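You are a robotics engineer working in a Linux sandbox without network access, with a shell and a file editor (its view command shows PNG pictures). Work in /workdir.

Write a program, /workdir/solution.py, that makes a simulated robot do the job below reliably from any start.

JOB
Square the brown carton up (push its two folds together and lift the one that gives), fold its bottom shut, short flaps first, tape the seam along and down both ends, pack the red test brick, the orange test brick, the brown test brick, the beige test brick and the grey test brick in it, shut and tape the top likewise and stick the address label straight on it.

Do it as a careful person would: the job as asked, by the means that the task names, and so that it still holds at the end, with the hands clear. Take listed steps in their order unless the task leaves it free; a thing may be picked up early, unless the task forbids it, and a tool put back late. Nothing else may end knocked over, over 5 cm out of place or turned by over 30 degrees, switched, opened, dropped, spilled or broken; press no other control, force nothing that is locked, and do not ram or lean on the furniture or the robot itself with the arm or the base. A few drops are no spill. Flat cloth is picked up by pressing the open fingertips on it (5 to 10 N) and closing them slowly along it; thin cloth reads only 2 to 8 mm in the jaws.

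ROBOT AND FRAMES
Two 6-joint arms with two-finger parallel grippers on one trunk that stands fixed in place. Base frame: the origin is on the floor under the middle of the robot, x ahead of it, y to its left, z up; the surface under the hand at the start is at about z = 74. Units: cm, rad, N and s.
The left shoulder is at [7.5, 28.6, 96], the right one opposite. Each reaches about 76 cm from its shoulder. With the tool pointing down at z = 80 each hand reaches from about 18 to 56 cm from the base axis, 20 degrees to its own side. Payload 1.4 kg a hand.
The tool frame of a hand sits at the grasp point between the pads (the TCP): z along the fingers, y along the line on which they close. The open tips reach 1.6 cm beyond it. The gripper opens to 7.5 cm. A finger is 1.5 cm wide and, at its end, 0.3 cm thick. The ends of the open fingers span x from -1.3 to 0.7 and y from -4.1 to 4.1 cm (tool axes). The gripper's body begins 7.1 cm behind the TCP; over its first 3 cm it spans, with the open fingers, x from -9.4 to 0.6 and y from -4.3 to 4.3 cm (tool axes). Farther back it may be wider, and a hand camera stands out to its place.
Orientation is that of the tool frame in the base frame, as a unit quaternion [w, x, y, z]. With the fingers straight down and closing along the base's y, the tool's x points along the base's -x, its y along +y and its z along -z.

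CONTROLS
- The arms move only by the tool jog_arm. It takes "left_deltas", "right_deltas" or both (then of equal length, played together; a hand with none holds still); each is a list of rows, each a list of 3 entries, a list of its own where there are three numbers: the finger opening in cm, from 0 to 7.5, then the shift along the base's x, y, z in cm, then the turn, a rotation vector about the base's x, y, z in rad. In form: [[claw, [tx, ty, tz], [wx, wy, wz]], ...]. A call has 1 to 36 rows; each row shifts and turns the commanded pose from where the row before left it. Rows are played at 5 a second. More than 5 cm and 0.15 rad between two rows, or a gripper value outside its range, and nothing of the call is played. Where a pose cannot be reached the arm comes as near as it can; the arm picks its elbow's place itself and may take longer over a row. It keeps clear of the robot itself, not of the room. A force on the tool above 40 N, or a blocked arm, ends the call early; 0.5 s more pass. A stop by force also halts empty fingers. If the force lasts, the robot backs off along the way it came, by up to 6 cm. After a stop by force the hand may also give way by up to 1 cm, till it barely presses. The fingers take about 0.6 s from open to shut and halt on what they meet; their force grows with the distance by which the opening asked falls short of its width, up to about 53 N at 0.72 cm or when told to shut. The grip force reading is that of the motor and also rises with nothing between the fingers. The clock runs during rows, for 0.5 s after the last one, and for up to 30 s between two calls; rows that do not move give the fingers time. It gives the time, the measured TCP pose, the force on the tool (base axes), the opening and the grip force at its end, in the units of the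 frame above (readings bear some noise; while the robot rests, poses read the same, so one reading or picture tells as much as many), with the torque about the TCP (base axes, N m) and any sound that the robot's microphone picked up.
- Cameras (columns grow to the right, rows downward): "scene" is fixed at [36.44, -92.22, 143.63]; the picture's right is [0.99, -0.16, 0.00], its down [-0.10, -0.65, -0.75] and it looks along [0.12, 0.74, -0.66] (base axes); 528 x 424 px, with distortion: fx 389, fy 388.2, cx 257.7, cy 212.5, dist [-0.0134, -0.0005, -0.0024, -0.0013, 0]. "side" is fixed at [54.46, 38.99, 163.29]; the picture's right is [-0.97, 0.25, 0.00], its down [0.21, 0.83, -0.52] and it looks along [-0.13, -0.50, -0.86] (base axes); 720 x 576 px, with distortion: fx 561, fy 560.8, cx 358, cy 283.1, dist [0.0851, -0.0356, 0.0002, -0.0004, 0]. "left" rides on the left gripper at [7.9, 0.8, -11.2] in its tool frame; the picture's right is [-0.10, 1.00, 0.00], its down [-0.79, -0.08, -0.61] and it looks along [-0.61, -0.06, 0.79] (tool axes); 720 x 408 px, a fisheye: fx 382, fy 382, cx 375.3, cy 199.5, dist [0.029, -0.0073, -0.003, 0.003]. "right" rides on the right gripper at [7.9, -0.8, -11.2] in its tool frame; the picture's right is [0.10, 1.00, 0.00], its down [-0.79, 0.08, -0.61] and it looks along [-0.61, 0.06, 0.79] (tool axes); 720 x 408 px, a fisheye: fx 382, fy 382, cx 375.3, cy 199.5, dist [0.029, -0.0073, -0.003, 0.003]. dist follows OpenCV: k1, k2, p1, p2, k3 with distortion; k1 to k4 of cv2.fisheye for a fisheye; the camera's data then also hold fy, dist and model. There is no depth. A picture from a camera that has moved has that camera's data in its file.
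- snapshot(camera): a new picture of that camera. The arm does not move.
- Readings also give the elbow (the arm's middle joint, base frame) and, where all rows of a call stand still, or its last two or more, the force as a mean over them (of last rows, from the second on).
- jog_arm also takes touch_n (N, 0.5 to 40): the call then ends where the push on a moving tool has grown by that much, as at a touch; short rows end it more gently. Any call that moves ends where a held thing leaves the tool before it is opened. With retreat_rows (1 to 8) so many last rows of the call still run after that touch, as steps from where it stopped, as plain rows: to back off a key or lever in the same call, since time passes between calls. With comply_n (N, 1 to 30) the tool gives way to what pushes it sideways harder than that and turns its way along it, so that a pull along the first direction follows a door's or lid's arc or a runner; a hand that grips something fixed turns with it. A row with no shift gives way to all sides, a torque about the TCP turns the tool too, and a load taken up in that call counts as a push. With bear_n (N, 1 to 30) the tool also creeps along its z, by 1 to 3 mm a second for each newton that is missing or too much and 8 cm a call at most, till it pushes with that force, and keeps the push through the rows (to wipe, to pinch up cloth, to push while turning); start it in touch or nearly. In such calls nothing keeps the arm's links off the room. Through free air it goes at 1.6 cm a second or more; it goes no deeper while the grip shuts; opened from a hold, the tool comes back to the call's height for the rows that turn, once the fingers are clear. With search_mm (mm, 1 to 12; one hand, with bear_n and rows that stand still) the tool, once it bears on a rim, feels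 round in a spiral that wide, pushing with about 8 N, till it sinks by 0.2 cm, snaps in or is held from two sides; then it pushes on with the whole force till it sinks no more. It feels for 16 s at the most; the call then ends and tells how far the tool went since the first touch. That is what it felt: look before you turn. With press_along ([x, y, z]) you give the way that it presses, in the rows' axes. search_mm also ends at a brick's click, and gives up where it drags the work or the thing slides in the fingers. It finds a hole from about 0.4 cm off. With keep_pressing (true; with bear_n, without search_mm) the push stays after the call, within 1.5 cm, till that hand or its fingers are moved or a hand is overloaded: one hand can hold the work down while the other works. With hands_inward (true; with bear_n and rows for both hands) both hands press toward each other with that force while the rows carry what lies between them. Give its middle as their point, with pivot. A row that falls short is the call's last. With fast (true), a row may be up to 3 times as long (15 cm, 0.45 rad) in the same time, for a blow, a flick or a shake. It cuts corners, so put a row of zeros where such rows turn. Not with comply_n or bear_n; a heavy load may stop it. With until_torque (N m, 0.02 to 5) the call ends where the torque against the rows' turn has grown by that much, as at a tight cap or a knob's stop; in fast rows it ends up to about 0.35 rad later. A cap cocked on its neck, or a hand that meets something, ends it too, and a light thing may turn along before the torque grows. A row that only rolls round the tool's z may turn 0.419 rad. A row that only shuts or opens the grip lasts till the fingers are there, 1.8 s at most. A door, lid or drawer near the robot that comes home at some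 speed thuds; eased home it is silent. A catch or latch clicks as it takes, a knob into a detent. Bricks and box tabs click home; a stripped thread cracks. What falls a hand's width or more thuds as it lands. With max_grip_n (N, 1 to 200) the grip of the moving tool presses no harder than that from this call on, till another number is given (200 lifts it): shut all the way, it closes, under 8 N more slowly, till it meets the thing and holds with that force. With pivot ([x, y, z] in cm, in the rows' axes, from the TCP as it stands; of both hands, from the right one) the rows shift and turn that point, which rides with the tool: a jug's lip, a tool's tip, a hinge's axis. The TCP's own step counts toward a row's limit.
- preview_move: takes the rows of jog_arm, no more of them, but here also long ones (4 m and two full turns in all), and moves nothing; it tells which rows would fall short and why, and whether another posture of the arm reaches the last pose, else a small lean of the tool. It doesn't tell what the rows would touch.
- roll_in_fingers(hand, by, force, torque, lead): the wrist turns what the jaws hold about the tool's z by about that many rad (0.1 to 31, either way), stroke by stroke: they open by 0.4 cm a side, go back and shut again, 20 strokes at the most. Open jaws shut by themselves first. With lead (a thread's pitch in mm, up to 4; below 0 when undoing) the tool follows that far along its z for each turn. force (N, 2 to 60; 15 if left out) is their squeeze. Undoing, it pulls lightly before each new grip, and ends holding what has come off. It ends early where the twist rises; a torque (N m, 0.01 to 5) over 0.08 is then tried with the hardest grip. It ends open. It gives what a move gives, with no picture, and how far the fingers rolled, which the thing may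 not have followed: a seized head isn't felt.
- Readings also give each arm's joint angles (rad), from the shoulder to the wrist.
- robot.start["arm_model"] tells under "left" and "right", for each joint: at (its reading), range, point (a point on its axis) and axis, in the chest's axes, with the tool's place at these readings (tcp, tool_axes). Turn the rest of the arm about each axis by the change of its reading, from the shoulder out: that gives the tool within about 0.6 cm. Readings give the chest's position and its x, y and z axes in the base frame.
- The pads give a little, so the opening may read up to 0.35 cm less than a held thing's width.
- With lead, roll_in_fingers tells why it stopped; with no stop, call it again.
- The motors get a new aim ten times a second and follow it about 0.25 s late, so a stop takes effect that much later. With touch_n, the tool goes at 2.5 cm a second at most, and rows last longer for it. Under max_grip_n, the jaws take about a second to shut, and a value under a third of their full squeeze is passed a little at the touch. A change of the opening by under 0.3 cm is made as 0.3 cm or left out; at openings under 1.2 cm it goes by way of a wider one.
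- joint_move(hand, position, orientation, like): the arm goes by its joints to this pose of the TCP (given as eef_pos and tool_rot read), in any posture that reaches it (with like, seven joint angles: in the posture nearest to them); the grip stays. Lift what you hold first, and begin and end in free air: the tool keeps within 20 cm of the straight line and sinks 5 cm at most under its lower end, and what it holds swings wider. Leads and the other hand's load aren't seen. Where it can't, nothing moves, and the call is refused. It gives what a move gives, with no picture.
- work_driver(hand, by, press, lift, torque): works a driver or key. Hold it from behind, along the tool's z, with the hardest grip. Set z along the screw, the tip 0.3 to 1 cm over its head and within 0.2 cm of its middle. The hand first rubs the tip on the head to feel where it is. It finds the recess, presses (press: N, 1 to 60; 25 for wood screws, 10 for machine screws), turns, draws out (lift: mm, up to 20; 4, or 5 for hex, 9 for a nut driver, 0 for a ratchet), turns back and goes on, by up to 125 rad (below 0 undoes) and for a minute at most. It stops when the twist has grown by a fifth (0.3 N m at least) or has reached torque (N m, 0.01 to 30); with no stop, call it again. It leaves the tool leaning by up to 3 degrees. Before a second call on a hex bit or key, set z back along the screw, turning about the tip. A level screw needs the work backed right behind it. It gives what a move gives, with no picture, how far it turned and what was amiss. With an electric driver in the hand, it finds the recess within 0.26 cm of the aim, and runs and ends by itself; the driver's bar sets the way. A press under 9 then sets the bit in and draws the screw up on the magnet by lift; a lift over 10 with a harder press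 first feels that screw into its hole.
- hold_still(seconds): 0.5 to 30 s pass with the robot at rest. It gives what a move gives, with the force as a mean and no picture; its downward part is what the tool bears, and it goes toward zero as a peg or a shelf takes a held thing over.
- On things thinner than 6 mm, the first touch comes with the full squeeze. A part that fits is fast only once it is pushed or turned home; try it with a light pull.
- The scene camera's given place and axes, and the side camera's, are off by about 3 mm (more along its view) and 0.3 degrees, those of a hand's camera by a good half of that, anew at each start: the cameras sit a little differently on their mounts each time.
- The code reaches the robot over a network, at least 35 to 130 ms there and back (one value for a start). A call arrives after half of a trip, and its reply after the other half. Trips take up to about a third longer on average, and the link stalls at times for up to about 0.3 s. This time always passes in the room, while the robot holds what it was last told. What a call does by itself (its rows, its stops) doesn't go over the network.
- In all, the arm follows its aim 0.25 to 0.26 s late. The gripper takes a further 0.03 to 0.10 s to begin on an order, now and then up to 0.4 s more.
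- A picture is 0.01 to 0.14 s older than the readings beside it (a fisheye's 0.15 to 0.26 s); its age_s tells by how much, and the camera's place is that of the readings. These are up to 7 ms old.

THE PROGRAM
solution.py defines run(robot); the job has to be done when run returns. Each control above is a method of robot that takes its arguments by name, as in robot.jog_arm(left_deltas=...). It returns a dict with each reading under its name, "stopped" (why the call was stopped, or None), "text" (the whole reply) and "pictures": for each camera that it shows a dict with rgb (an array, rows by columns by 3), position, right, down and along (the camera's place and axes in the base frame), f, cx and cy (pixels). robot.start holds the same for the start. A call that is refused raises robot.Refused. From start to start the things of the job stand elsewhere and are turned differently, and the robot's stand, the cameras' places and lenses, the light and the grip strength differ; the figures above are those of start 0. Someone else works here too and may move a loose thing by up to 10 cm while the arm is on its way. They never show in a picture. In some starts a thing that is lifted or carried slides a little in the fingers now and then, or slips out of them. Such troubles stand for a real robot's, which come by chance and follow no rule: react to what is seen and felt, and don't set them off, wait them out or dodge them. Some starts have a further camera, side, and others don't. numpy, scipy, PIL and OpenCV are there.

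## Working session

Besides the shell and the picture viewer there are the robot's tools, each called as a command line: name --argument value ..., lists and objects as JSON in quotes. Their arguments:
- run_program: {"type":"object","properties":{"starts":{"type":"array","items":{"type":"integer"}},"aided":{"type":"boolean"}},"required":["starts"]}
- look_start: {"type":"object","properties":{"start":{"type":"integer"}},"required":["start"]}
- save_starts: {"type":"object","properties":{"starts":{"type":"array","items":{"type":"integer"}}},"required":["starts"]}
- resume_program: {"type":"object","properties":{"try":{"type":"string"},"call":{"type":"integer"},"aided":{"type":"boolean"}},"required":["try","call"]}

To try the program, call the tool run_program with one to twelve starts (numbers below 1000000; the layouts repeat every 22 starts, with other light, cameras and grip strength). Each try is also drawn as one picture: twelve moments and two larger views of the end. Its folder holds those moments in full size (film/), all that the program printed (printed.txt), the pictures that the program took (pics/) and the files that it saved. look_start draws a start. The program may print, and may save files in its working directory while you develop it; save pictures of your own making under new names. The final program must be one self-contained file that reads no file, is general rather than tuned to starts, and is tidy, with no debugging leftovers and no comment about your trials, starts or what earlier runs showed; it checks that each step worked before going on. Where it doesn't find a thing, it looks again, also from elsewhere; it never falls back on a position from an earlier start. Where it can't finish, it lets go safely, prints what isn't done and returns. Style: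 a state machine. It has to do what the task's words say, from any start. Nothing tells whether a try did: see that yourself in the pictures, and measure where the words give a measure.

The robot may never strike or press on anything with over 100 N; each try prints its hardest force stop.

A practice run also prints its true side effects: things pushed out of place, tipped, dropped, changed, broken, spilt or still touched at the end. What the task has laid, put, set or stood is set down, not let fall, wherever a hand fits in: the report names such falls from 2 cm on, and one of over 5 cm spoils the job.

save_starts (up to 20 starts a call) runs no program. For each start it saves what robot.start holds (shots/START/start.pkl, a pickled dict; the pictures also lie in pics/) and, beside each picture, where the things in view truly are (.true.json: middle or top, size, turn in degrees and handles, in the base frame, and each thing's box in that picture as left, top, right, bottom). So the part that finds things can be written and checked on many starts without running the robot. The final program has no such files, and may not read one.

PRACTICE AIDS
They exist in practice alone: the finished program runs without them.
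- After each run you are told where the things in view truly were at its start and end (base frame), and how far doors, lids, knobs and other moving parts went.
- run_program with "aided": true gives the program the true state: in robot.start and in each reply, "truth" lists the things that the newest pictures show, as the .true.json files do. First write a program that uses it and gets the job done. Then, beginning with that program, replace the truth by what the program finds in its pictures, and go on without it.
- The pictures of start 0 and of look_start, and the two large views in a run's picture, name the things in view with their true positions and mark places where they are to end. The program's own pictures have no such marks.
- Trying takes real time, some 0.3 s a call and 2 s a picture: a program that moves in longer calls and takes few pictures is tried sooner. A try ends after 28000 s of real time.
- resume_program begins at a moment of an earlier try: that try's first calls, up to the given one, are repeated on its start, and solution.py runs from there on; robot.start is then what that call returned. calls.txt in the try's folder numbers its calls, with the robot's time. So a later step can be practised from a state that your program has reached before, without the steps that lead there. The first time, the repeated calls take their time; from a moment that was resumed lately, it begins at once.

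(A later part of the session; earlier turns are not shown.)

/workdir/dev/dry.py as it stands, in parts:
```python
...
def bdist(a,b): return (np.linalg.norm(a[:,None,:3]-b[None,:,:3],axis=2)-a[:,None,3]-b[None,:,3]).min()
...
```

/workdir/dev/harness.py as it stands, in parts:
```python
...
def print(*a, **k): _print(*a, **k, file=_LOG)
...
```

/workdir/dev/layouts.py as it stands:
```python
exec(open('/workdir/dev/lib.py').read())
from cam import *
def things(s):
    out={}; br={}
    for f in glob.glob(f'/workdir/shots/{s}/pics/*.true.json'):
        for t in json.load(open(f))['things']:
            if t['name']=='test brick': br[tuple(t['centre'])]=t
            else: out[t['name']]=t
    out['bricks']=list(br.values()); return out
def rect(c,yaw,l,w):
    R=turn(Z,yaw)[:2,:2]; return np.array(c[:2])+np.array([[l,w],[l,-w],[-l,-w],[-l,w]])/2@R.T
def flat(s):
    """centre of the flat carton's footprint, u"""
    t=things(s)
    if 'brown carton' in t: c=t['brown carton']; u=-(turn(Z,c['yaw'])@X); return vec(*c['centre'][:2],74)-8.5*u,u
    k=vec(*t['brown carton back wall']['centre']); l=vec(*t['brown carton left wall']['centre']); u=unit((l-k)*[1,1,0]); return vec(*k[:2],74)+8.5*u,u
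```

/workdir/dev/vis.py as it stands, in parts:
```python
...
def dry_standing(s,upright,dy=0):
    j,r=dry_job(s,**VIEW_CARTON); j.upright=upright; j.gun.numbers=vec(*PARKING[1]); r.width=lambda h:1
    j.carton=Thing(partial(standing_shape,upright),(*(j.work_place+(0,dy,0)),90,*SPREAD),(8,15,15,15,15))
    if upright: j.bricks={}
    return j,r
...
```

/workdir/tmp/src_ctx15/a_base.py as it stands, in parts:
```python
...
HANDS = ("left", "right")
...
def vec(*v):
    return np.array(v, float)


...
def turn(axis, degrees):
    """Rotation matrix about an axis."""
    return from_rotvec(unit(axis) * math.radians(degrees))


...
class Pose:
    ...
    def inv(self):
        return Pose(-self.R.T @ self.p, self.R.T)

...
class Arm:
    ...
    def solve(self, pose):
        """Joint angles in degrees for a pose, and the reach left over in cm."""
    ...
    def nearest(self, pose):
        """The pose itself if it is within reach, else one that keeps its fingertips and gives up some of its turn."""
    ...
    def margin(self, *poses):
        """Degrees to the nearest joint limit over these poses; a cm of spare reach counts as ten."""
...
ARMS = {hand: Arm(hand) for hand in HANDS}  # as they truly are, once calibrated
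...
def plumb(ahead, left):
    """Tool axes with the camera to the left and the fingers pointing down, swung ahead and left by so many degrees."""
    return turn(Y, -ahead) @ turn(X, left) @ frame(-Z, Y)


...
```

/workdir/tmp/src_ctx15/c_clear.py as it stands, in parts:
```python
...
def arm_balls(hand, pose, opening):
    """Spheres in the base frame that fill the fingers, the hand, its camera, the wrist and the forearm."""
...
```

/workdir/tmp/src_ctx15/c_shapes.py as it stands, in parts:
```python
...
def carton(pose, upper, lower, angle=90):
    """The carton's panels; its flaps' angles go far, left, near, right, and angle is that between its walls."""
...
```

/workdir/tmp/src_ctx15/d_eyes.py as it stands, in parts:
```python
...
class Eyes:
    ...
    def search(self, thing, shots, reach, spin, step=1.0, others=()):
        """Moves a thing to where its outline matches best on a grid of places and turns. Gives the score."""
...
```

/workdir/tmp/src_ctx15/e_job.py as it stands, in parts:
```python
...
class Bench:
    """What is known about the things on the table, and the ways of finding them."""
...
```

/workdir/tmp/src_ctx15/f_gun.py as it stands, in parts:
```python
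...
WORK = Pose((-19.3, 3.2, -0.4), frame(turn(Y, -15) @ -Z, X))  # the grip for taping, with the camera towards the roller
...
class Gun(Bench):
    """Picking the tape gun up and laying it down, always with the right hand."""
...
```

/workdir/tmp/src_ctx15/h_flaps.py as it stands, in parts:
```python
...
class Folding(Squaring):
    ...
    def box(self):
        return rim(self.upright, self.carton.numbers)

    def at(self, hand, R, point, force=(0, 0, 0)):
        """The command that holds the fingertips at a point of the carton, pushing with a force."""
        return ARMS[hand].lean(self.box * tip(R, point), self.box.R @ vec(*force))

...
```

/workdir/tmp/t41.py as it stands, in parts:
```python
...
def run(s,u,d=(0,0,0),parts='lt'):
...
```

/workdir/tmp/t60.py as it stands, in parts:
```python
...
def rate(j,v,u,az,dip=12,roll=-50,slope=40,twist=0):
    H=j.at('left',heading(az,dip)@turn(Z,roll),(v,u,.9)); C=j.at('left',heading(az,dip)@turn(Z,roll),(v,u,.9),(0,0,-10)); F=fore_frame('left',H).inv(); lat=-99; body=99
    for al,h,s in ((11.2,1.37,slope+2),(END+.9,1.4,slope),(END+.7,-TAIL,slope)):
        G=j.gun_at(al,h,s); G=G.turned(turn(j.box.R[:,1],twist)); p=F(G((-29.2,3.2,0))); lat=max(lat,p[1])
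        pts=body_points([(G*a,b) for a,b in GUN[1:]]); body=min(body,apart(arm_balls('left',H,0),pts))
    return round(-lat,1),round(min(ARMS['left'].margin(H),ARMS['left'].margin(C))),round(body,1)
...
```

```bash
cd /workdir && cat tmp/t60.py; echo ------; cat tmp/t54.py; echo -----; cat tmp/t41.py; echo ----; cat tmp/t39.py; cat src/d_eyes.py | sed -n 200,337p
```

```text
exec(open('/workdir/dev/vis.py').read())
def fore_frame(hand,pose):
    arm=ARMS[hand]; _,axes,at=arm.chain(arm.solve(pose)[0]); x=unit(turn(axes[2],arm.FORE_TILT)@(at[3]-at[2]))
    return Pose(at[2],np.column_stack([x,axes[2],np.cross(x,axes[2])]))
def rate(j,v,u,az,dip=12,roll=-50,slope=40,twist=0):
    H=j.at('left',heading(az,dip)@turn(Z,roll),(v,u,.9)); C=j.at('left',heading(az,dip)@turn(Z,roll),(v,u,.9),(0,0,-10)); F=fore_frame('left',H).inv(); lat=-99; body=99
    for al,h,s in ((11.2,1.37,slope+2),(END+.9,1.4,slope),(END+.7,-TAIL,slope)):
        G=j.gun_at(al,h,s); G=G.turned(turn(j.box.R[:,1],twist)); p=F(G((-29.2,3.2,0))); lat=max(lat,p[1])
        pts=body_points([(G*a,b) for a,b in GUN[1:]]); body=min(body,apart(arm_balls('left',H,0),pts))
    return round(-lat,1),round(min(ARMS['left'].margin(H),ARMS['left'].margin(C))),round(body,1)
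if __name__=='__main__':
  for up in (False,True):
    j,r=dry_standing(4,up); j.gun_grip=WORK
    for pl in ((44.5,-26,28),(42,-27,20),(42,-26,28),(42,-29,28),(44.5,-29,28),(42,-26,33),(41,-29,33),(44.5,-32,28),(42,-32,28)):
        j.carton.numbers[:3]=pl
        mr=[round(ARMS['right'].margin(j.roller(*a))) for a in ((-END-5,2,95),(-END-2,-TAIL,107),(-END,0,107,(7,0)),(END+.9,1.4,40),(END+.7,-TAIL,40),(END+6,-TAIL,70))]
        print(up,pl,'R',mr,'corner',round(ARMS['left'].margin(j.at_corner(0,0),j.at_corner(0,0,(0,-2.5,-10)))),[rate(j,*c) for c in ((3.9,5.5,-128),(6,5.5,-128),(3.9,5.5,-138),(5.5,7.5,-134))])
------
__name__='x'
exec(open('/workdir/tmp/t41.py').read())
import re
for d in ((0,0,0),(4,0,0),(-4,0,0),(0,4,0),(0,-4,0),(0,0,10),(0,0,-10),(0,8,0),(-7,0,0),(7,0,0),(0,0,18)):
  for u in (0,1):
    j,r=run(4,u,d,''); m=np.array([[int(x) for x in re.search(r'(-?\d+)/(-?\d+)/(-?\d+)',o).groups()] for o in r.out]); print(d,u,m.min(0),[r.out[i][:12] for i in m.argmin(0)],m.argmin(0))
-----
exec(open('/workdir/dev/vis.py').read())
class E:
    errors={}
    def shoot(s,*a): return [0]
    def fit(s,t,*a,**k): pass
    def refind(s,*a,**k): return True
def run(s,u,d=(0,0,0),parts='lt'):
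    j,r=dry_standing(s,u); j.eyes=E(); r.width=lambda h:0.27; j.carton.numbers[3]=90; j.carton.numbers[4:]=0; j.carton.numbers[:3]+=d; j.check_place=lambda *a:0
    if 's' in parts: j.short_flaps()
    else: j.carton.numbers[[5,7]]=90
    if 'l' in parts: j.long_flaps()
    else: j.carton.numbers[[4,6]]=50
    true={}; r.pose=lambda h: true.get(h) or r.aim[h]
    play=r.play
    def fake(paths,**o):
        ok=play(paths,**o)
        if 'right' in paths and len(paths['right'])==17: true['right']=j.astride(0)
        else: true.pop('right',0)
        return ok
    r.play=fake; true['left']=None
    ready=j.ready
    def rdy(claws,hover,**k):
        ready(claws,hover,**k)
        if list(claws)==['left']: true['left']=j.at_corner(0,0)
    j.ready=rdy
    def bd(pose,*f): true['left']=pose; j.rest=pose; j.brace(*f)
    j.bear_down=bd
    j.shut_flaps()
    j.give_way=lambda s:0; j.roller_place=lambda: vec(0,-END,1)
    class H(Counter):
        def __getitem__(s,k): s.n=getattr(s,'n',0)+2; return s.n if k=='rip' else s.n%4
    r.heard=H()
    j.tape(); true.clear(); j.stow_gun()
    return j,r
if __name__=='__main__':
  for s,u in ((4,0),(5,0),(4,1),(5,1)):
    j,r=run(s,u,parts='sl')
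    r.pose=lambda h:r.aim[h].shifted(j.box.R[:,1]*(3.3 if h=='left' else -3.3))
    j.carton.numbers[:3]+=(2,-4,10); j.broken_off=0; j.shift_carton(); j.note('shifted')
    if not u: j.lay_over(); j.stand_upright()
    print(s,u,'|'.join(r.out))
----
exec(open('/workdir/dev/vis.py').read())
class E:
    def shoot(s,*a): return [0]
    def fit(s,t,*a,**k): t[0].matched=t[0].seen=100
    def refind(s,*a,**k): return True
for s in map(int,sys.argv[1:]):
    j,r=dry_job(s,**VIEW_CARTON); j.upright=True; j.bricks={}; j.gun.numbers=vec(*PARKING[1]); j.carton=standing(True,j.work_place,SHUT); j.eyes=E(); r.width=lambda h:0
    t=time.time(); j.fetch_label(); j.stick_label(); j.rub_label()
    print(s,j.label.numbers.round(),'cpu %.0f'%(time.time()-t),' | '.join(o for o in r.out if o[:7] in ('label w',) or o[:3]=='tra' or min(map(int,o.split(' ROOM')[0].split()[-1].split('/')))<5))
                best = (scores.max(), numbers)
        thing.numbers = best[1]
        return best[0]

    def unfold(self, thing, shots, others=()):
        """Turns each of a thing's folds to the angle at which its outline matches best."""
        shifts = np.array([(x, y, 0) for x in (-0.7, 0, 0.7) for y in (-0.7, 0, 0.7)])

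        def score(index, angle):
            parts = thing.shape(np.where(np.arange(len(thing.numbers)) == index, angle, thing.numbers))
            total = sum(shot.agreement(shot.probes(parts, 0.8, others), shifts) for shot in shots).max()
            return total - min(abs(angle - thing.expected[index]) / 5, 4)

        for index in thing.hinges:
            thing.numbers[index] = thing.expected[index] = max((thing.numbers[index], *range(2, 99, 6)), key=partial(score, index))

    def fit(self, things, shots, reaches=(1.2, 0.8, 0.5, 0.3, 0.3), calibrate=(), loose=1.0, others=(), moving=True):
        """Adjusts things, each picture's own error and the cameras named till the outlines lie on the edges seen."""
        blocks = [(t.numbers, t.expected, t.spread if moving else t.spread * 1e-4) for t in things]
        blocks += [(s.wobble, 0, self.WOBBLE * (loose if s.name in HANDS else 0.3)) for s in shots]
        blocks += [(self.errors[name], 0, self.RIDING if name in HANDS else self.FIXED) for name in calibrate]
        ends = np.cumsum([len(block[0]) for block in blocks])
        slots = [slice(end - len(block[0]), end) for end, block in zip(ends, blocks)]
        for reach in reaches:
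            shapes = [[t.shape(t.numbers + d) for d in 0.05 * np.eye(len(t.numbers) + 1, len(t.numbers), -1)] for t in things]
            rows, offsets, weights, sigmas, whose = [], [], [], [], []
            for j, shot in enumerate(shots):
                error = self.errors[shot.name]
                shot.pose = shot.place(error, shot.wobble)
                cameras = [(slots[len(things) + j], [shot.pose * nudge(d) for d in 0.05 * np.eye(6)])]
                if shot.name in calibrate:
                    cameras += [(slots[len(things) + len(shots) + calibrate.index(shot.name)],
                                 [shot.place(error + d, shot.wobble) for d in 0.05 * np.eye(len(error))])]
                for i, variants in enumerate(shapes):
                    rest = [part for k, v in enumerate(shapes) if k != i for part in v[0]]
                    found = shot.edges(variants[0], [*rest, *others], reach)
                    if found is None:
                        continue
                    owner, local, normals, offset, weight = found
                    points, *moved = (np.einsum("nij,nj->ni", np.array([pose.R for pose, _ in parts])[owner], local)
                                      + np.array([pose.p for pose, _ in parts])[owner] for parts in variants)
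                    pixels = shot.project(points)
                    slope = np.stack([((shot.project(points + 0.1 * d) - pixels) * normals).sum(1) / 0.1 for d in np.eye(3)], 1)
                    row = np.zeros((len(points), ends[-1]))
                    for slot, places in [(slots[i], moved)] + [(s, [(shot.pose * p.inv())(points) for p in poses]) for s, poses in cameras]:
                        row[:, slot] = np.stack([((place - points) * slope).sum(1) / 0.05 for place in places], 1)
                    rows.append(row)
                    offsets.append(offset)
                    weights.append(weight)
                    sigmas.append(np.hypot(0.6, 0.1 * shot.scale(points)))
                    whose.append(np.full((len(points), 2), (i, j)))
            for item in (*things, *shots):
                item.seen = item.matched = 0
            if not rows:
                return
            rows, (offsets, weights, sigmas, whose) = np.vstack(rows), map(np.concatenate, (offsets, weights, sigmas, whose))
            prior = 1 / np.concatenate([block[2] for block in blocks]) ** 2
            pull = np.concatenate([block[1] - block[0] for block in blocks])
            step = np.zeros(ends[-1])
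            for slack in (1 + 3 * reach, 1 + 2 * reach, 1 + reach, 1.3):
                w = weights / sigmas ** 2 / (1 + ((offsets - rows @ step) / sigmas / slack) ** 2) ** 2
                step = np.linalg.solve(rows.T @ (rows * w[:, None]) + np.diag(prior), rows.T @ (w * offsets) + prior * pull)
            for (values, _, _), slot in zip(blocks, slots):
                values += step[slot]
            good = (weights > 0.3) & (np.abs(offsets - rows @ step) < 2.2 * sigmas)
            for column, items in zip(whose.T, (things, shots)):
                for i, item in enumerate(items):
                    item.seen, item.matched = int((column == i).sum()), int(good[column == i].sum())
        for shot in shots:
            shot.pose = shot.place(self.errors[shot.name], shot.wobble)

    def spots(self, colour, shots, region, height, size, count):
        """The likeliest places of a patch of colour, about size cm wide, at a height over a region of the table."""
        grid = np.mgrid[region[0]:region[1]:0.5, region[2]:region[3]:0.5]
        points = np.dstack([*grid, np.full(grid.shape[1:], height)])
        free = [shot.sample(shot.free, shot.project(points)) for shot in shots]
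        votes = sum(f * shot.sample(shot.like(colour), shot.project(points)) for f, shot in zip(free, shots)) / (sum(free) + 0.3)
        votes = cv2.GaussianBlur(votes, (0, 0), size * 0.7) - 0.6 * cv2.GaussianBlur(votes, (0, 0), size * 2.5)
        peaks = np.argwhere((votes == cv2.dilate(votes, np.ones((7, 7)))) & (votes > 0.06))
        return [points[i, j, :2] for i, j in sorted(peaks, key=lambda p: -votes[p[0], p[1]])[:count]]

    def best(self, candidates, shots, reach, spin, step=1.0, others=(), unfold=True):
        """Of several guesses at a thing, the one that the pictures bear out best, fitted to them."""
        if not candidates:
            return None
        thing = max(candidates, key=lambda t: self.search(t, shots, reach, spin, step, others))
        if thing.hinges and unfold:
            self.unfold(thing, shots, others)
            self.search(thing, shots, 1.5, 3, 0.75, others)
        thing.expected[:3] = thing.numbers[:3]
        self.fit([thing], shots, others=others)
        return thing

    def refind(self, thing, shots, count, others=(), wide=12, unfold=True):
        """Fits a thing to new pictures, near where it was or else farther off. Tells whether it was found."""
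        before, fits = thing.numbers.copy(), []
        for reach, spin, step in ((1.5, 6, 0.75), (wide, 5 * wide, 1.0)):
            thing.numbers, thing.expected = before.copy(), before.copy()
            self.best([thing], shots, reach, spin, step, others, unfold)
            if thing.sure(count, 0.75):
                return True
            if thing.sure(count):
                fits.append((thing.matched, thing.numbers))
        thing.numbers = max(fits, key=lambda fit: fit[0])[1] if fits else before
        return bool(fits)

    def align(self, shot, things):
        """Finds where a hand's camera, not yet calibrated, stood towards things whose places are known."""
        parts = [part for thing in things for part in thing.parts()]
        along = np.arange(-6, 6.1, 0.75)
        shifts = np.array([(x, y, 0) for x in along for y in along])
        start, best = shot.place(self.errors[shot.name], np.zeros(6)), (-np.inf,)
        centre = np.r_[(start.p + start.R[:, 2] * 25)[:2], TABLE]
        for angle, rise in itertools.product((-5, 0, 5), (-2, 0, 2)):
            shot.pose = start.turned(turn(Z, angle), centre).shifted(rise * Z)
            scores = shot.agreement(shot.probes(parts, 0.8), shifts)
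            if scores.max() > best[0]:
                best = (scores.max(), shot.pose.shifted(-shifts[scores.argmax()]))
        change = start.inv() * best[1]
        shot.wobble = np.r_[change.p, np.degrees(rotvec(change.R))]
        self.fit(things, [shot], (2.0, 1.5, 1.2, 0.8), loose=25, moving=False)

    def calibrate(self, things, shots):
        """Works out the errors of the cameras and arms from pictures of things that the fixed cameras have found."""
        for shot in shots:
            if shot.name in HANDS:
                self.align(shot, things)
        self.fit(things, shots, (1.0, 0.6, 0.4), loose=25)
        good = [shot for shot in shots if shot.name not in HANDS or shot.sure(60, 0.6)]
        self.fit(things, good, (0.5, 0.5), calibrate=tuple(self.errors))
        for shot in shots:
            shot.wobble[:] = 0
        self.fit(things, shots, (1.0, 0.6, 0.4, 0.3), calibrate=tuple(self.errors))
        for hand in HANDS:
            self.rig.calibrate(hand, self.errors[hand][6:])
        for shot in shots:
            shot.mask_arms()
        return all(sum(shot.name == hand and shot.sure(60, 0.65) for shot in shots) >= 3 for hand in HANDS)
```

```bash
cd /workdir && cat > tmp/t72.py <<'EOF'
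__name__='x'
exec(open('/workdir/tmp/t41.py').read()); exec(open('/workdir/tmp/t60.py').read().split('\n',1)[1])
def travel(self,hand,goal,claw=None):
    self.rig.aim[hand]=goal; self.rig.m[hand]=min(self.rig.m[hand],ARMS[hand].margin(goal))
    if claw is not None: self.rig.claw[hand]=claw
Bench.travel=travel
Gun.take_gun=lambda s,g: setattr(s,'gun_grip',g); Gun.lay_gun=lambda s,p:0
def play(self,paths):
    for h,p in paths.items():
        for pose,c in p[::2]+p[-1:]: self.m[h]=min(self.m[h],ARMS[h].margin(pose))
        self.aim[h],self.claw[h]=p[-1]
    self.gap=min(self.gap,bdist(*[arm_balls(h,self.aim[h],self.claw[h]) for h in HANDS])); return True
Dry.play=play
u=int(sys.argv[1])
for pl in [(x,y,a) for x in (40,42,44.5) for y in (-26,-29,-32) for a in (28,34,40)]:
    j,r=run(4,u,vec(*pl)-(44.5,-26,28),'sl'); m=np.array([[int(x) for x in re.search(r'(-?\d+)/(-?\d+)/(-?\d+)',o).groups()] for o in r.out]); k=[o[:4] for o in r.out].index('astr')
    j.carton.numbers[:3]=pl; j.gun_grip=WORK
    f=lambda m,o: ' '.join('%3d %-7s'%(m[i,c],o[i][:7]) for c,i in enumerate(m.argmin(0)))
    print(u,pl,'flaps',f(m[:k],r.out[:k]),'tape',f(m[k:],r.out[k:]),[rate(j,*c)[:2] for c in ((3.9,5.5,-128),(5.2,5.5,-128))],flush=True)
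EOF
(python3 tmp/t72.py 0 > tmp/o1.txt 2>&1 &) ; time python3 tmp/t72.py 1 > tmp/o2.txt 2>&1; sleep 3; cat tmp/o1.txt tmp/o2.txt | sed 's/np.float64//g'
```

```text
0 (40, -26, 28) flaps  24 left ov   9 inspect   3 left ov tape  22 roll [    9 held [-   5 roll [1 [((8.7), 29), ((9.4), 28)]
0 (40, -26, 34) flaps  22 left ov   9 inspect   3 left ov tape  25 roll [1   8 roll [-   7 roll [1 [((11.5), 36), ((12.2), 34)]
0 (40, -26, 40) flaps  23 both 23   9 both 23   3 left ov tape  23 astride   6 roll [-   8 corner  [((14.3), 43), ((15.1), 41)]
0 (40, -29, 28) flaps  27 left ov   9 inspect   3 left ov tape  24 roll [1   8 roll [-   6 roll [1 [((9.7), 31), ((10.4), 30)]
0 (40, -29, 34) flaps  26 left ov   9 inspect   3 left ov tape  25 roll [1   6 roll [-   8 corner  [((12.5), 38), ((13.2), 37)]
0 (40, -29, 40) flaps  22 both 22   2 both 22   3 left ov tape  21 astride   3 astride   8 corner  [((15.2), 45), ((16.0), 44)]
0 (40, -32, 28) flaps  29 left ov   9 inspect   3 left ov tape  25 roll [1   6 roll [-   6 roll [1 [((10.6), 33), ((11.3), 29)]
0 (40, -32, 34) flaps  26 both 26   3 both 26   3 left ov tape  25 roll [1   4 astride   8 corner  [((13.4), 40), ((14.1), 39)]
0 (40, -32, 40) flaps  21 both 21 -11 both 21   2 left ov tape  20 astride   0 astride   6 corner  [((16.0), 47), ((16.8), 46)]
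0 (42, -26, 28) flaps  26 left ov   9 inspect   3 left ov tape  21 roll [    9 held [-   4 roll [1 [((8.2), 28), ((8.9), 27)]
0 (42, -26, 34) flaps  24 left ov   9 inspect   3 left ov tape  25 roll [1   9 held [-   7 roll [1 [((11.0), 34), ((11.7), 33)]
0 (42, -26, 40) flaps  24 both 24   4 both 24   3 left ov tape  25 astride   7 roll [-   8 corner  [((13.8), 41), ((14.5), 40)]
0 (42, -29, 28) flaps  29 left ov   9 inspect   3 left ov tape  23 roll [1   9 held [-   5 roll [1 [((9.2), 30), ((9.9), 29)]
0 (42, -29, 34) flaps  27 left ov   7 both 28   3 left ov tape  25 roll [1   7 roll [-   7 roll [1 [((12.0), 37), ((12.7), 35)]
0 (42, -29, 40) flaps  23 both 23  -8 both 23   3 left ov tape  23 astride   6 astride   8 corner  [((14.7), 44), ((15.5), 42)]
0 (42, -32, 28) flaps  30 left ov   9 both 31   3 left ov tape  12 roll [1   7 roll [-   6 roll [1 [((10.1), 19), ((10.8), 14)]
0 (42, -32, 34) flaps  27 both 27  -3 both 27   3 left ov tape  25 roll [1   6 roll [-   8 corner  [((12.8), 39), ((13.6), 38)]
0 (42, -32, 40) flaps  22 both 22 -16 both 22   2 left ov tape  21 astride  -1 gun fit   7 corner  [((15.5), 46), ((16.3), 45)]
0 (44.5, -26, 28) flaps  28 left ov   9 inspect   3 left ov tape  19 roll [1   9 astride   4 roll [1 [((7.6), 26), ((8.2), 25)]
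0 (44.5, -26, 34) flaps  26 left ov   8 both 30   3 left ov tape  25 roll [1   9 held [-   6 roll [1 [((10.4), 33), ((11.1), 31)]
0 (44.5, -26, 40) flaps  26 both 26  -7 both 26   3 left ov tape  25 roll [1   8 roll [-   8 corner  [((13.1), 40), ((13.9), 38)]
0 (44.5, -29, 28) flaps  31 left ov   9 inspect   3 left ov tape  11 roll [1   9 held [-   5 roll [1 [((8.5), 17), ((9.2), 12)]
0 (44.5, -29, 34) flaps  28 left ov  -5 both 29   3 left ov tape  25 roll [1   9 held [-   7 roll [1 [((11.3), 35), ((12.1), 34)]
0 (44.5, -29, 40) flaps  25 both 25 -20 both 25   3 left ov tape  25 astride   6 roll [-   8 corner  [((14.1), 42), ((14.8), 41)]
0 (44.5, -32, 28) flaps  30 left ov   1 both 32   3 left ov tape   4 roll [1   9 held [-   6 roll [1 [((9.4), 0), ((10.2), -6)]
0 (44.5, -32, 34) flaps  28 both 28 -15 both 28   3 left ov tape  16 roll [1   7 roll [-   7 roll [1 [((12.2), 24), ((13.0), 21)]
0 (44.5, -32, 40) flaps  24 both 24 -34 both 24   2 left ov tape  24 astride  -9 gun fit   8 corner  [((14.9), 44), ((15.7), 43)]
1 (40, -26, 28) flaps   7 left ov   0 bridged   4 right o tape  19 astride   9 held [-   5 roll [1 [((8.7), 29), ((9.4), 28)]
1 (40, -26, 34) flaps   5 left ov  -5 bridged   4 left ov tape  22 astride   8 roll [-   7 roll [1 [((11.5), 36), ((12.2), 34)]
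1 (40, -26, 40) flaps   5 left ov  -9 bridged   3 left ov tape  23 astride   6 roll [-   8 corner  [((14.3), 43), ((15.1), 41)]
1 (40, -29, 28) flaps  11 left ov  -4 bridged   4 left ov tape  24 astride   8 roll [-   6 roll [1 [((9.7), 31), ((10.4), 30)]
1 (40, -29, 34) flaps  10 left ov  -8 bridged   3 left ov tape  25 roll [1   6 roll [-   7 roll [1 [((12.5), 38), ((13.2), 37)]
1 (40, -29, 40) flaps  11 left ov -12 bridged   3 left ov tape  21 astride   3 roll [1   8 corner  [((15.2), 45), ((16.0), 44)]
1 (40, -32, 28) flaps  16 left ov  -8 bridged   4 left ov tape  25 roll [1   6 roll [-   6 roll [1 [((10.6), 33), ((11.3), 32)]
1 (40, -32, 34) flaps  15 left ov -11 bridged   3 left ov tape  25 roll [1   3 roll [1   8 corner  [((13.4), 40), ((14.1), 39)]
1 (40, -32, 40) flaps  16 left ov -15 bridged   3 left ov tape  20 astride  -1 roll [1   8 corner  [((16.0), 47), ((16.8), 46)]
1 (42, -26, 28) flaps  10 left ov  -2 bridged   4 right o tape  21 astride   9 held [-   4 roll [1 [((8.2), 28), ((8.9), 27)]
1 (42, -26, 34) flaps   7 left ov  -7 bridged   4 left ov tape  23 astride   9 held [-   6 roll [1 [((11.0), 34), ((11.7), 33)]
1 (42, -26, 40) flaps   7 left ov -12 bridged   3 left ov tape  25 astride   7 roll [-   7 corner  [((13.8), 41), ((14.5), 40)]
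1 (42, -29, 28) flaps  14 left ov  -6 bridged   4 left ov tape  23 roll [1   9 held [-   5 roll [1 [((9.2), 30), ((9.9), 29)]
1 (42, -29, 34) flaps  12 left ov -11 bridged   3 left ov tape  25 roll [1   7 roll [-   7 roll [1 [((12.0), 37), ((12.7), 35)]
1 (42, -29, 40) flaps  12 left ov -15 bridged   3 left ov tape  23 astride   2 roll [1   7 corner  [((14.7), 44), ((15.5), 42)]
1 (42, -32, 28) flaps  18 left ov -10 bridged   3 left ov tape  12 roll [1   7 roll [-   5 roll [1 [((10.1), 23), ((10.8), 19)]
1 (42, -32, 34) flaps  17 left ov -14 bridged   3 left ov tape  25 roll [1   3 roll [1   8 corner  [((12.8), 39), ((13.6), 38)]
1 (42, -32, 40) flaps  18 left ov -18 bridged   3 left ov tape  22 astride  -2 roll [1   8 corner  [((15.5), 46), ((16.3), 45)]
1 (44.5, -26, 28) flaps  13 left ov  -6 bridged   4 right o tape  19 roll [1   9 held [-   3 roll [1 [((7.6), 26), ((8.2), 25)]
1 (44.5, -26, 34) flaps  11 left ov -11 bridged   4 left ov tape  25 astride   9 held [-   6 roll [1 [((10.4), 33), ((11.1), 31)]
1 (44.5, -26, 40) flaps  10 left ov -16 bridged   3 left ov tape  25 roll [1   8 roll [-   7 corner  [((13.1), 40), ((13.9), 38)]
1 (44.5, -29, 28) flaps  17 left ov -10 bridged   4 left ov tape  12 roll [1   9 held [-   4 roll [1 [((8.5), 23), ((9.2), 17)]
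1 (44.5, -29, 34) flaps  15 left ov -15 bridged   3 left ov tape  25 roll [1   8 roll [-   6 roll [1 [((11.3), 35), ((12.1), 34)]
1 (44.5, -29, 40) flaps  15 left ov -20 bridged   3 left ov tape  25 corner    3 roll [1   7 corner  [((14.1), 42), ((14.8), 41)]
1 (44.5, -32, 28) flaps  21 left ov -13 bridged   3 left ov tape  15 roll [1   9 held [-   6 roll [1 [((9.4), 4), ((10.2), -1)]
1 (44.5, -32, 34) flaps  20 left ov -19 bridged   3 left ov tape  16 roll [1   4 roll [1   7 corner  [((12.2), 28), ((13.0), 25)]
1 (44.5, -32, 40) flaps  20 left ov -23 bridged   3 left ov tape  24 astride  -2 roll [1   7 corner  [((14.9), 44), ((15.7), 43)]
real	0m14.607s
user	0m14.239s
sys	0m0.108s
```

```bash
cd /workdir && cat > tmp/t73.py <<'EOF'
exec(open('/workdir/dev/vis.py').read())
j,r=dry_standing(4,True)
C=np.array([(-9.4,-4.3,-7.1),(-9.4,4.3,-7.1),(-9.4,0,-7.1),(0,0,1.6)])
for pl in ((44.5,-26,28),(43.5,-26,33),(45.5,-25.5,33),(42.5,-32,29)):
  j.carton.numbers[:3]=pl
  for name,R,v in (('now',plumb(5,45),-3.4),('a12',plumb(12,45),-2.8),('z-12',turn(Z,-12)@plumb(5,45),-2),('z-20',turn(Z,-20)@plumb(0,45),-1.5)):
    P=j.at('right',R,(v,6,-0.8)); N=ARMS['right'].nearest(P); Q=j.at('right',R,(v,6,-0.8),(0,0,-5))
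    print(pl,name,ARMS['right'].solve(P)[0].round(),'%.0f %.0f'%(ARMS['right'].margin(P),ARMS['right'].margin(Q)),j.box.inv()(N(C)).round(1).tolist())
EOF
python3 tmp/t73.py; grep -h -A4 "== shift_carton" runs/074_*/log.txt | cut -c1-200; grep -l bridged runs/0[67]*/log.txt
```

```text
(44.5, -26, 28) now [-10.  50.  86.  73.  53.  40.] 15 18 [[-7.6, -6.8, -1.7], [0.9, -6.8, -0.9], [-3.4, -6.8, -1.3], [-3.4, 6.0, -0.8]]
(44.5, -26, 28) a12 [-10.  48.  89.  68.  50.  37.] 20 23 [[-6.9, -6.8, -2.2], [1.5, -6.8, -0.4], [-2.7, -6.8, -1.3], [-2.8, 6.0, -0.8]]
(44.5, -26, 28) z-12 [-11.  44.  95.  61.  49.  53.] 27 29 [[-8.8, -5.6, -1.7], [-0.4, -7.4, -0.9], [-4.6, -6.5, -1.3], [-2.0, 6.0, -0.8]]
(44.5, -26, 28) z-20 [-11.  42.  99.  57.  48.  64.] 31 33 [[-9.9, -4.6, -1.3], [-1.8, -7.5, -1.3], [-5.9, -6.0, -1.3], [-1.5, 6.0, -0.8]]
(43.5, -26, 33) now [-10.  50.  85.  76.  56.  35.] 12 16 [[-7.6, -6.8, -1.7], [0.9, -6.8, -0.9], [-3.4, -6.8, -1.3], [-3.4, 6.0, -0.8]]
(43.5, -26, 33) a12 [-10.  49.  88.  72.  52.  32.] 16 20 [[-6.9, -6.8, -2.2], [1.5, -6.8, -0.4], [-2.7, -6.8, -1.3], [-2.8, 6.0, -0.8]]
(43.5, -26, 33) z-12 [-11.  45.  94.  66.  51.  47.] 22 25 [[-8.8, -5.6, -1.7], [-0.4, -7.4, -0.9], [-4.6, -6.5, -1.3], [-2.0, 6.0, -0.8]]
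(43.5, -26, 33) z-20 [-11.  43.  98.  62.  50.  57.] 26 29 [[-9.9, -4.6, -1.3], [-1.8, -7.5, -1.3], [-5.9, -6.0, -1.3], [-1.5, 6.0, -0.8]]
(45.5, -25.5, 33) now [-9. 54. 78. 79. 55. 36.] 9 13 [[-7.6, -6.8, -1.7], [0.9, -6.8, -0.9], [-3.4, -6.8, -1.3], [-3.4, 6.0, -0.8]]
(45.5, -25.5, 33) a12 [-9. 52. 81. 75. 51. 33.] 13 17 [[-6.9, -6.8, -2.2], [1.5, -6.8, -0.4], [-2.7, -6.8, -1.3], [-2.8, 6.0, -0.8]]
(45.5, -25.5, 33) z-12 [-10.  48.  88.  68.  50.  48.] 20 23 [[-8.8, -5.6, -1.7], [-0.4, -7.4, -0.9], [-4.6, -6.5, -1.3], [-2.0, 6.0, -0.8]]
(45.5, -25.5, 33) z-20 [-10.  46.  92.  64.  49.  59.] 24 27 [[-9.9, -4.6, -1.3], [-1.8, -7.5, -1.3], [-5.9, -6.0, -1.3], [-1.5, 6.0, -0.8]]
(42.5, -32, 29) now [-19.  51.  85.  79.  59.  30.] 9 13 [[-7.6, -6.8, -1.7], [0.9, -6.8, -0.9], [-3.4, -6.8, -1.3], [-3.4, 6.0, -0.8]]
(42.5, -32, 29) a12 [-19.  49.  87.  75.  55.  26.] 13 17 [[-6.9, -6.8, -2.2], [1.5, -6.8, -0.4], [-2.7, -6.8, -1.3], [-2.8, 6.0, -0.8]]
(42.5, -32, 29) z-12 [-20.  46.  93.  70.  53.  41.] 18 22 [[-8.8, -5.6, -1.7], [-0.4, -7.4, -0.9], [-4.6, -6.5, -1.3], [-2.0, 6.0, -0.8]]
(42.5, -32, 29) z-20 [-21.  44.  96.  66.  52.  51.] 22 25 [[-9.9, -4.6, -1.3], [-1.8, -7.5, -1.3], [-5.9, -6.0, -1.3], [-1.5, 6.0, -0.8]]
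== shift_carton t967 from #398 real 1800
   TRUE #403 squeezed 25.4 kbf 90; fbf 90; lbf 90; lw 88; carton [47.5, -50.3, 88.0] yaw -59.0 tilt 90
#405 t992 jog l p[ 33.7 -23.5  90.5] F[ 1.  0. -2.] w0.00 | r p[ 45.  -49.3  88.7] F[  7. -15.  -3.] w0.00 stops so far: 1 // stopped in row 25 (left hand): the arm was blocked (hand on something outs
#406 t993 jog l p[ 31.9 -21.8  90.7] F[ 3. -6. -1.] w0.00 | r p[ 46.  -50.5  89.6] F[-3.  7.  0.] w0.00 stops so far: 1
   TRUE #406 travel right 0.8 via 1 kbf 90; fbf 90; lbf 90; lw 88; carton [37.5, -36.9, 87.6] yaw -63.0 tilt 90
--
== shift_carton t837 from #344 real 1561
   TRUE #348 squeezed 25.5 fbf 90; lbf 94; lw 88; rbf 90; carton [41.4, -33.7, 87.8] yaw -51.0 tilt 90
   look [(355, 'scene'), (356, 'left'), (357, 'right')] (False,) True 303/350 [ 44.6 -26.4  27.7  89.   89.3  84.6  91.2  85.5] moved [ 0.1 -0.4 -0.3]
   TRUE #357 inspected fbf 90; lbf 94; lw 88; rbf 90; carton [36.6, -29.7, 87.6] yaw -62.0 tilt 90; pe gun [40.8, -62.8, 76.9] yaw 30.0 tilt 0
== shut_flaps t874 from #357 real 1616
--
== shift_carton t309 from #138 real 531
   TRUE #143 squeezed 24.5 lbf 93; lw 88; rbf 94; carton [35.3, -27.5, 87.7] yaw -70.0 tilt 90
   look [(150, 'scene'), (151, 'left'), (152, 'right')] (False,) True 311/389 [ 44.5 -26.   28.6  88.   -0.8  82.   -0.5  80.3] moved [ 0.  -0.   0.6]
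   TRUE #152 inspected lbf 93; lw 88; rbf 94; carton [38.2, -28.7, 87.6] yaw -60.0 tilt 90
== long_flaps t338 from #152 real 574
--
== shift_carton t557 from #241 real 993
   TRUE #246 squeezed 24.5 kbf 90; fbf 90; lbf 91; lw 88; rbf 93; carton [39.7, -20.3, 87.8] yaw -55.0 tilt 90
   look [(253, 'scene'), (254, 'left'), (255, 'right')] (False,) True 271/328 [ 44.5 -26.1  29.2  88.6  89.   84.9  88.3  84.2] moved [ 0.  -0.1  1.2]
   TRUE #255 inspected kbf 90; fbf 90; lbf 91; lw 88; rbf 93; carton [38.2, -28.6, 87.6] yaw -60.0 tilt 90; pe gun [39.2, -66.6, 76.9] yaw 22.0 tilt 0
== shut_flaps t597 from #255 real 1048
runs/071_start154/log.txt
runs/072_start190/log.txt
```

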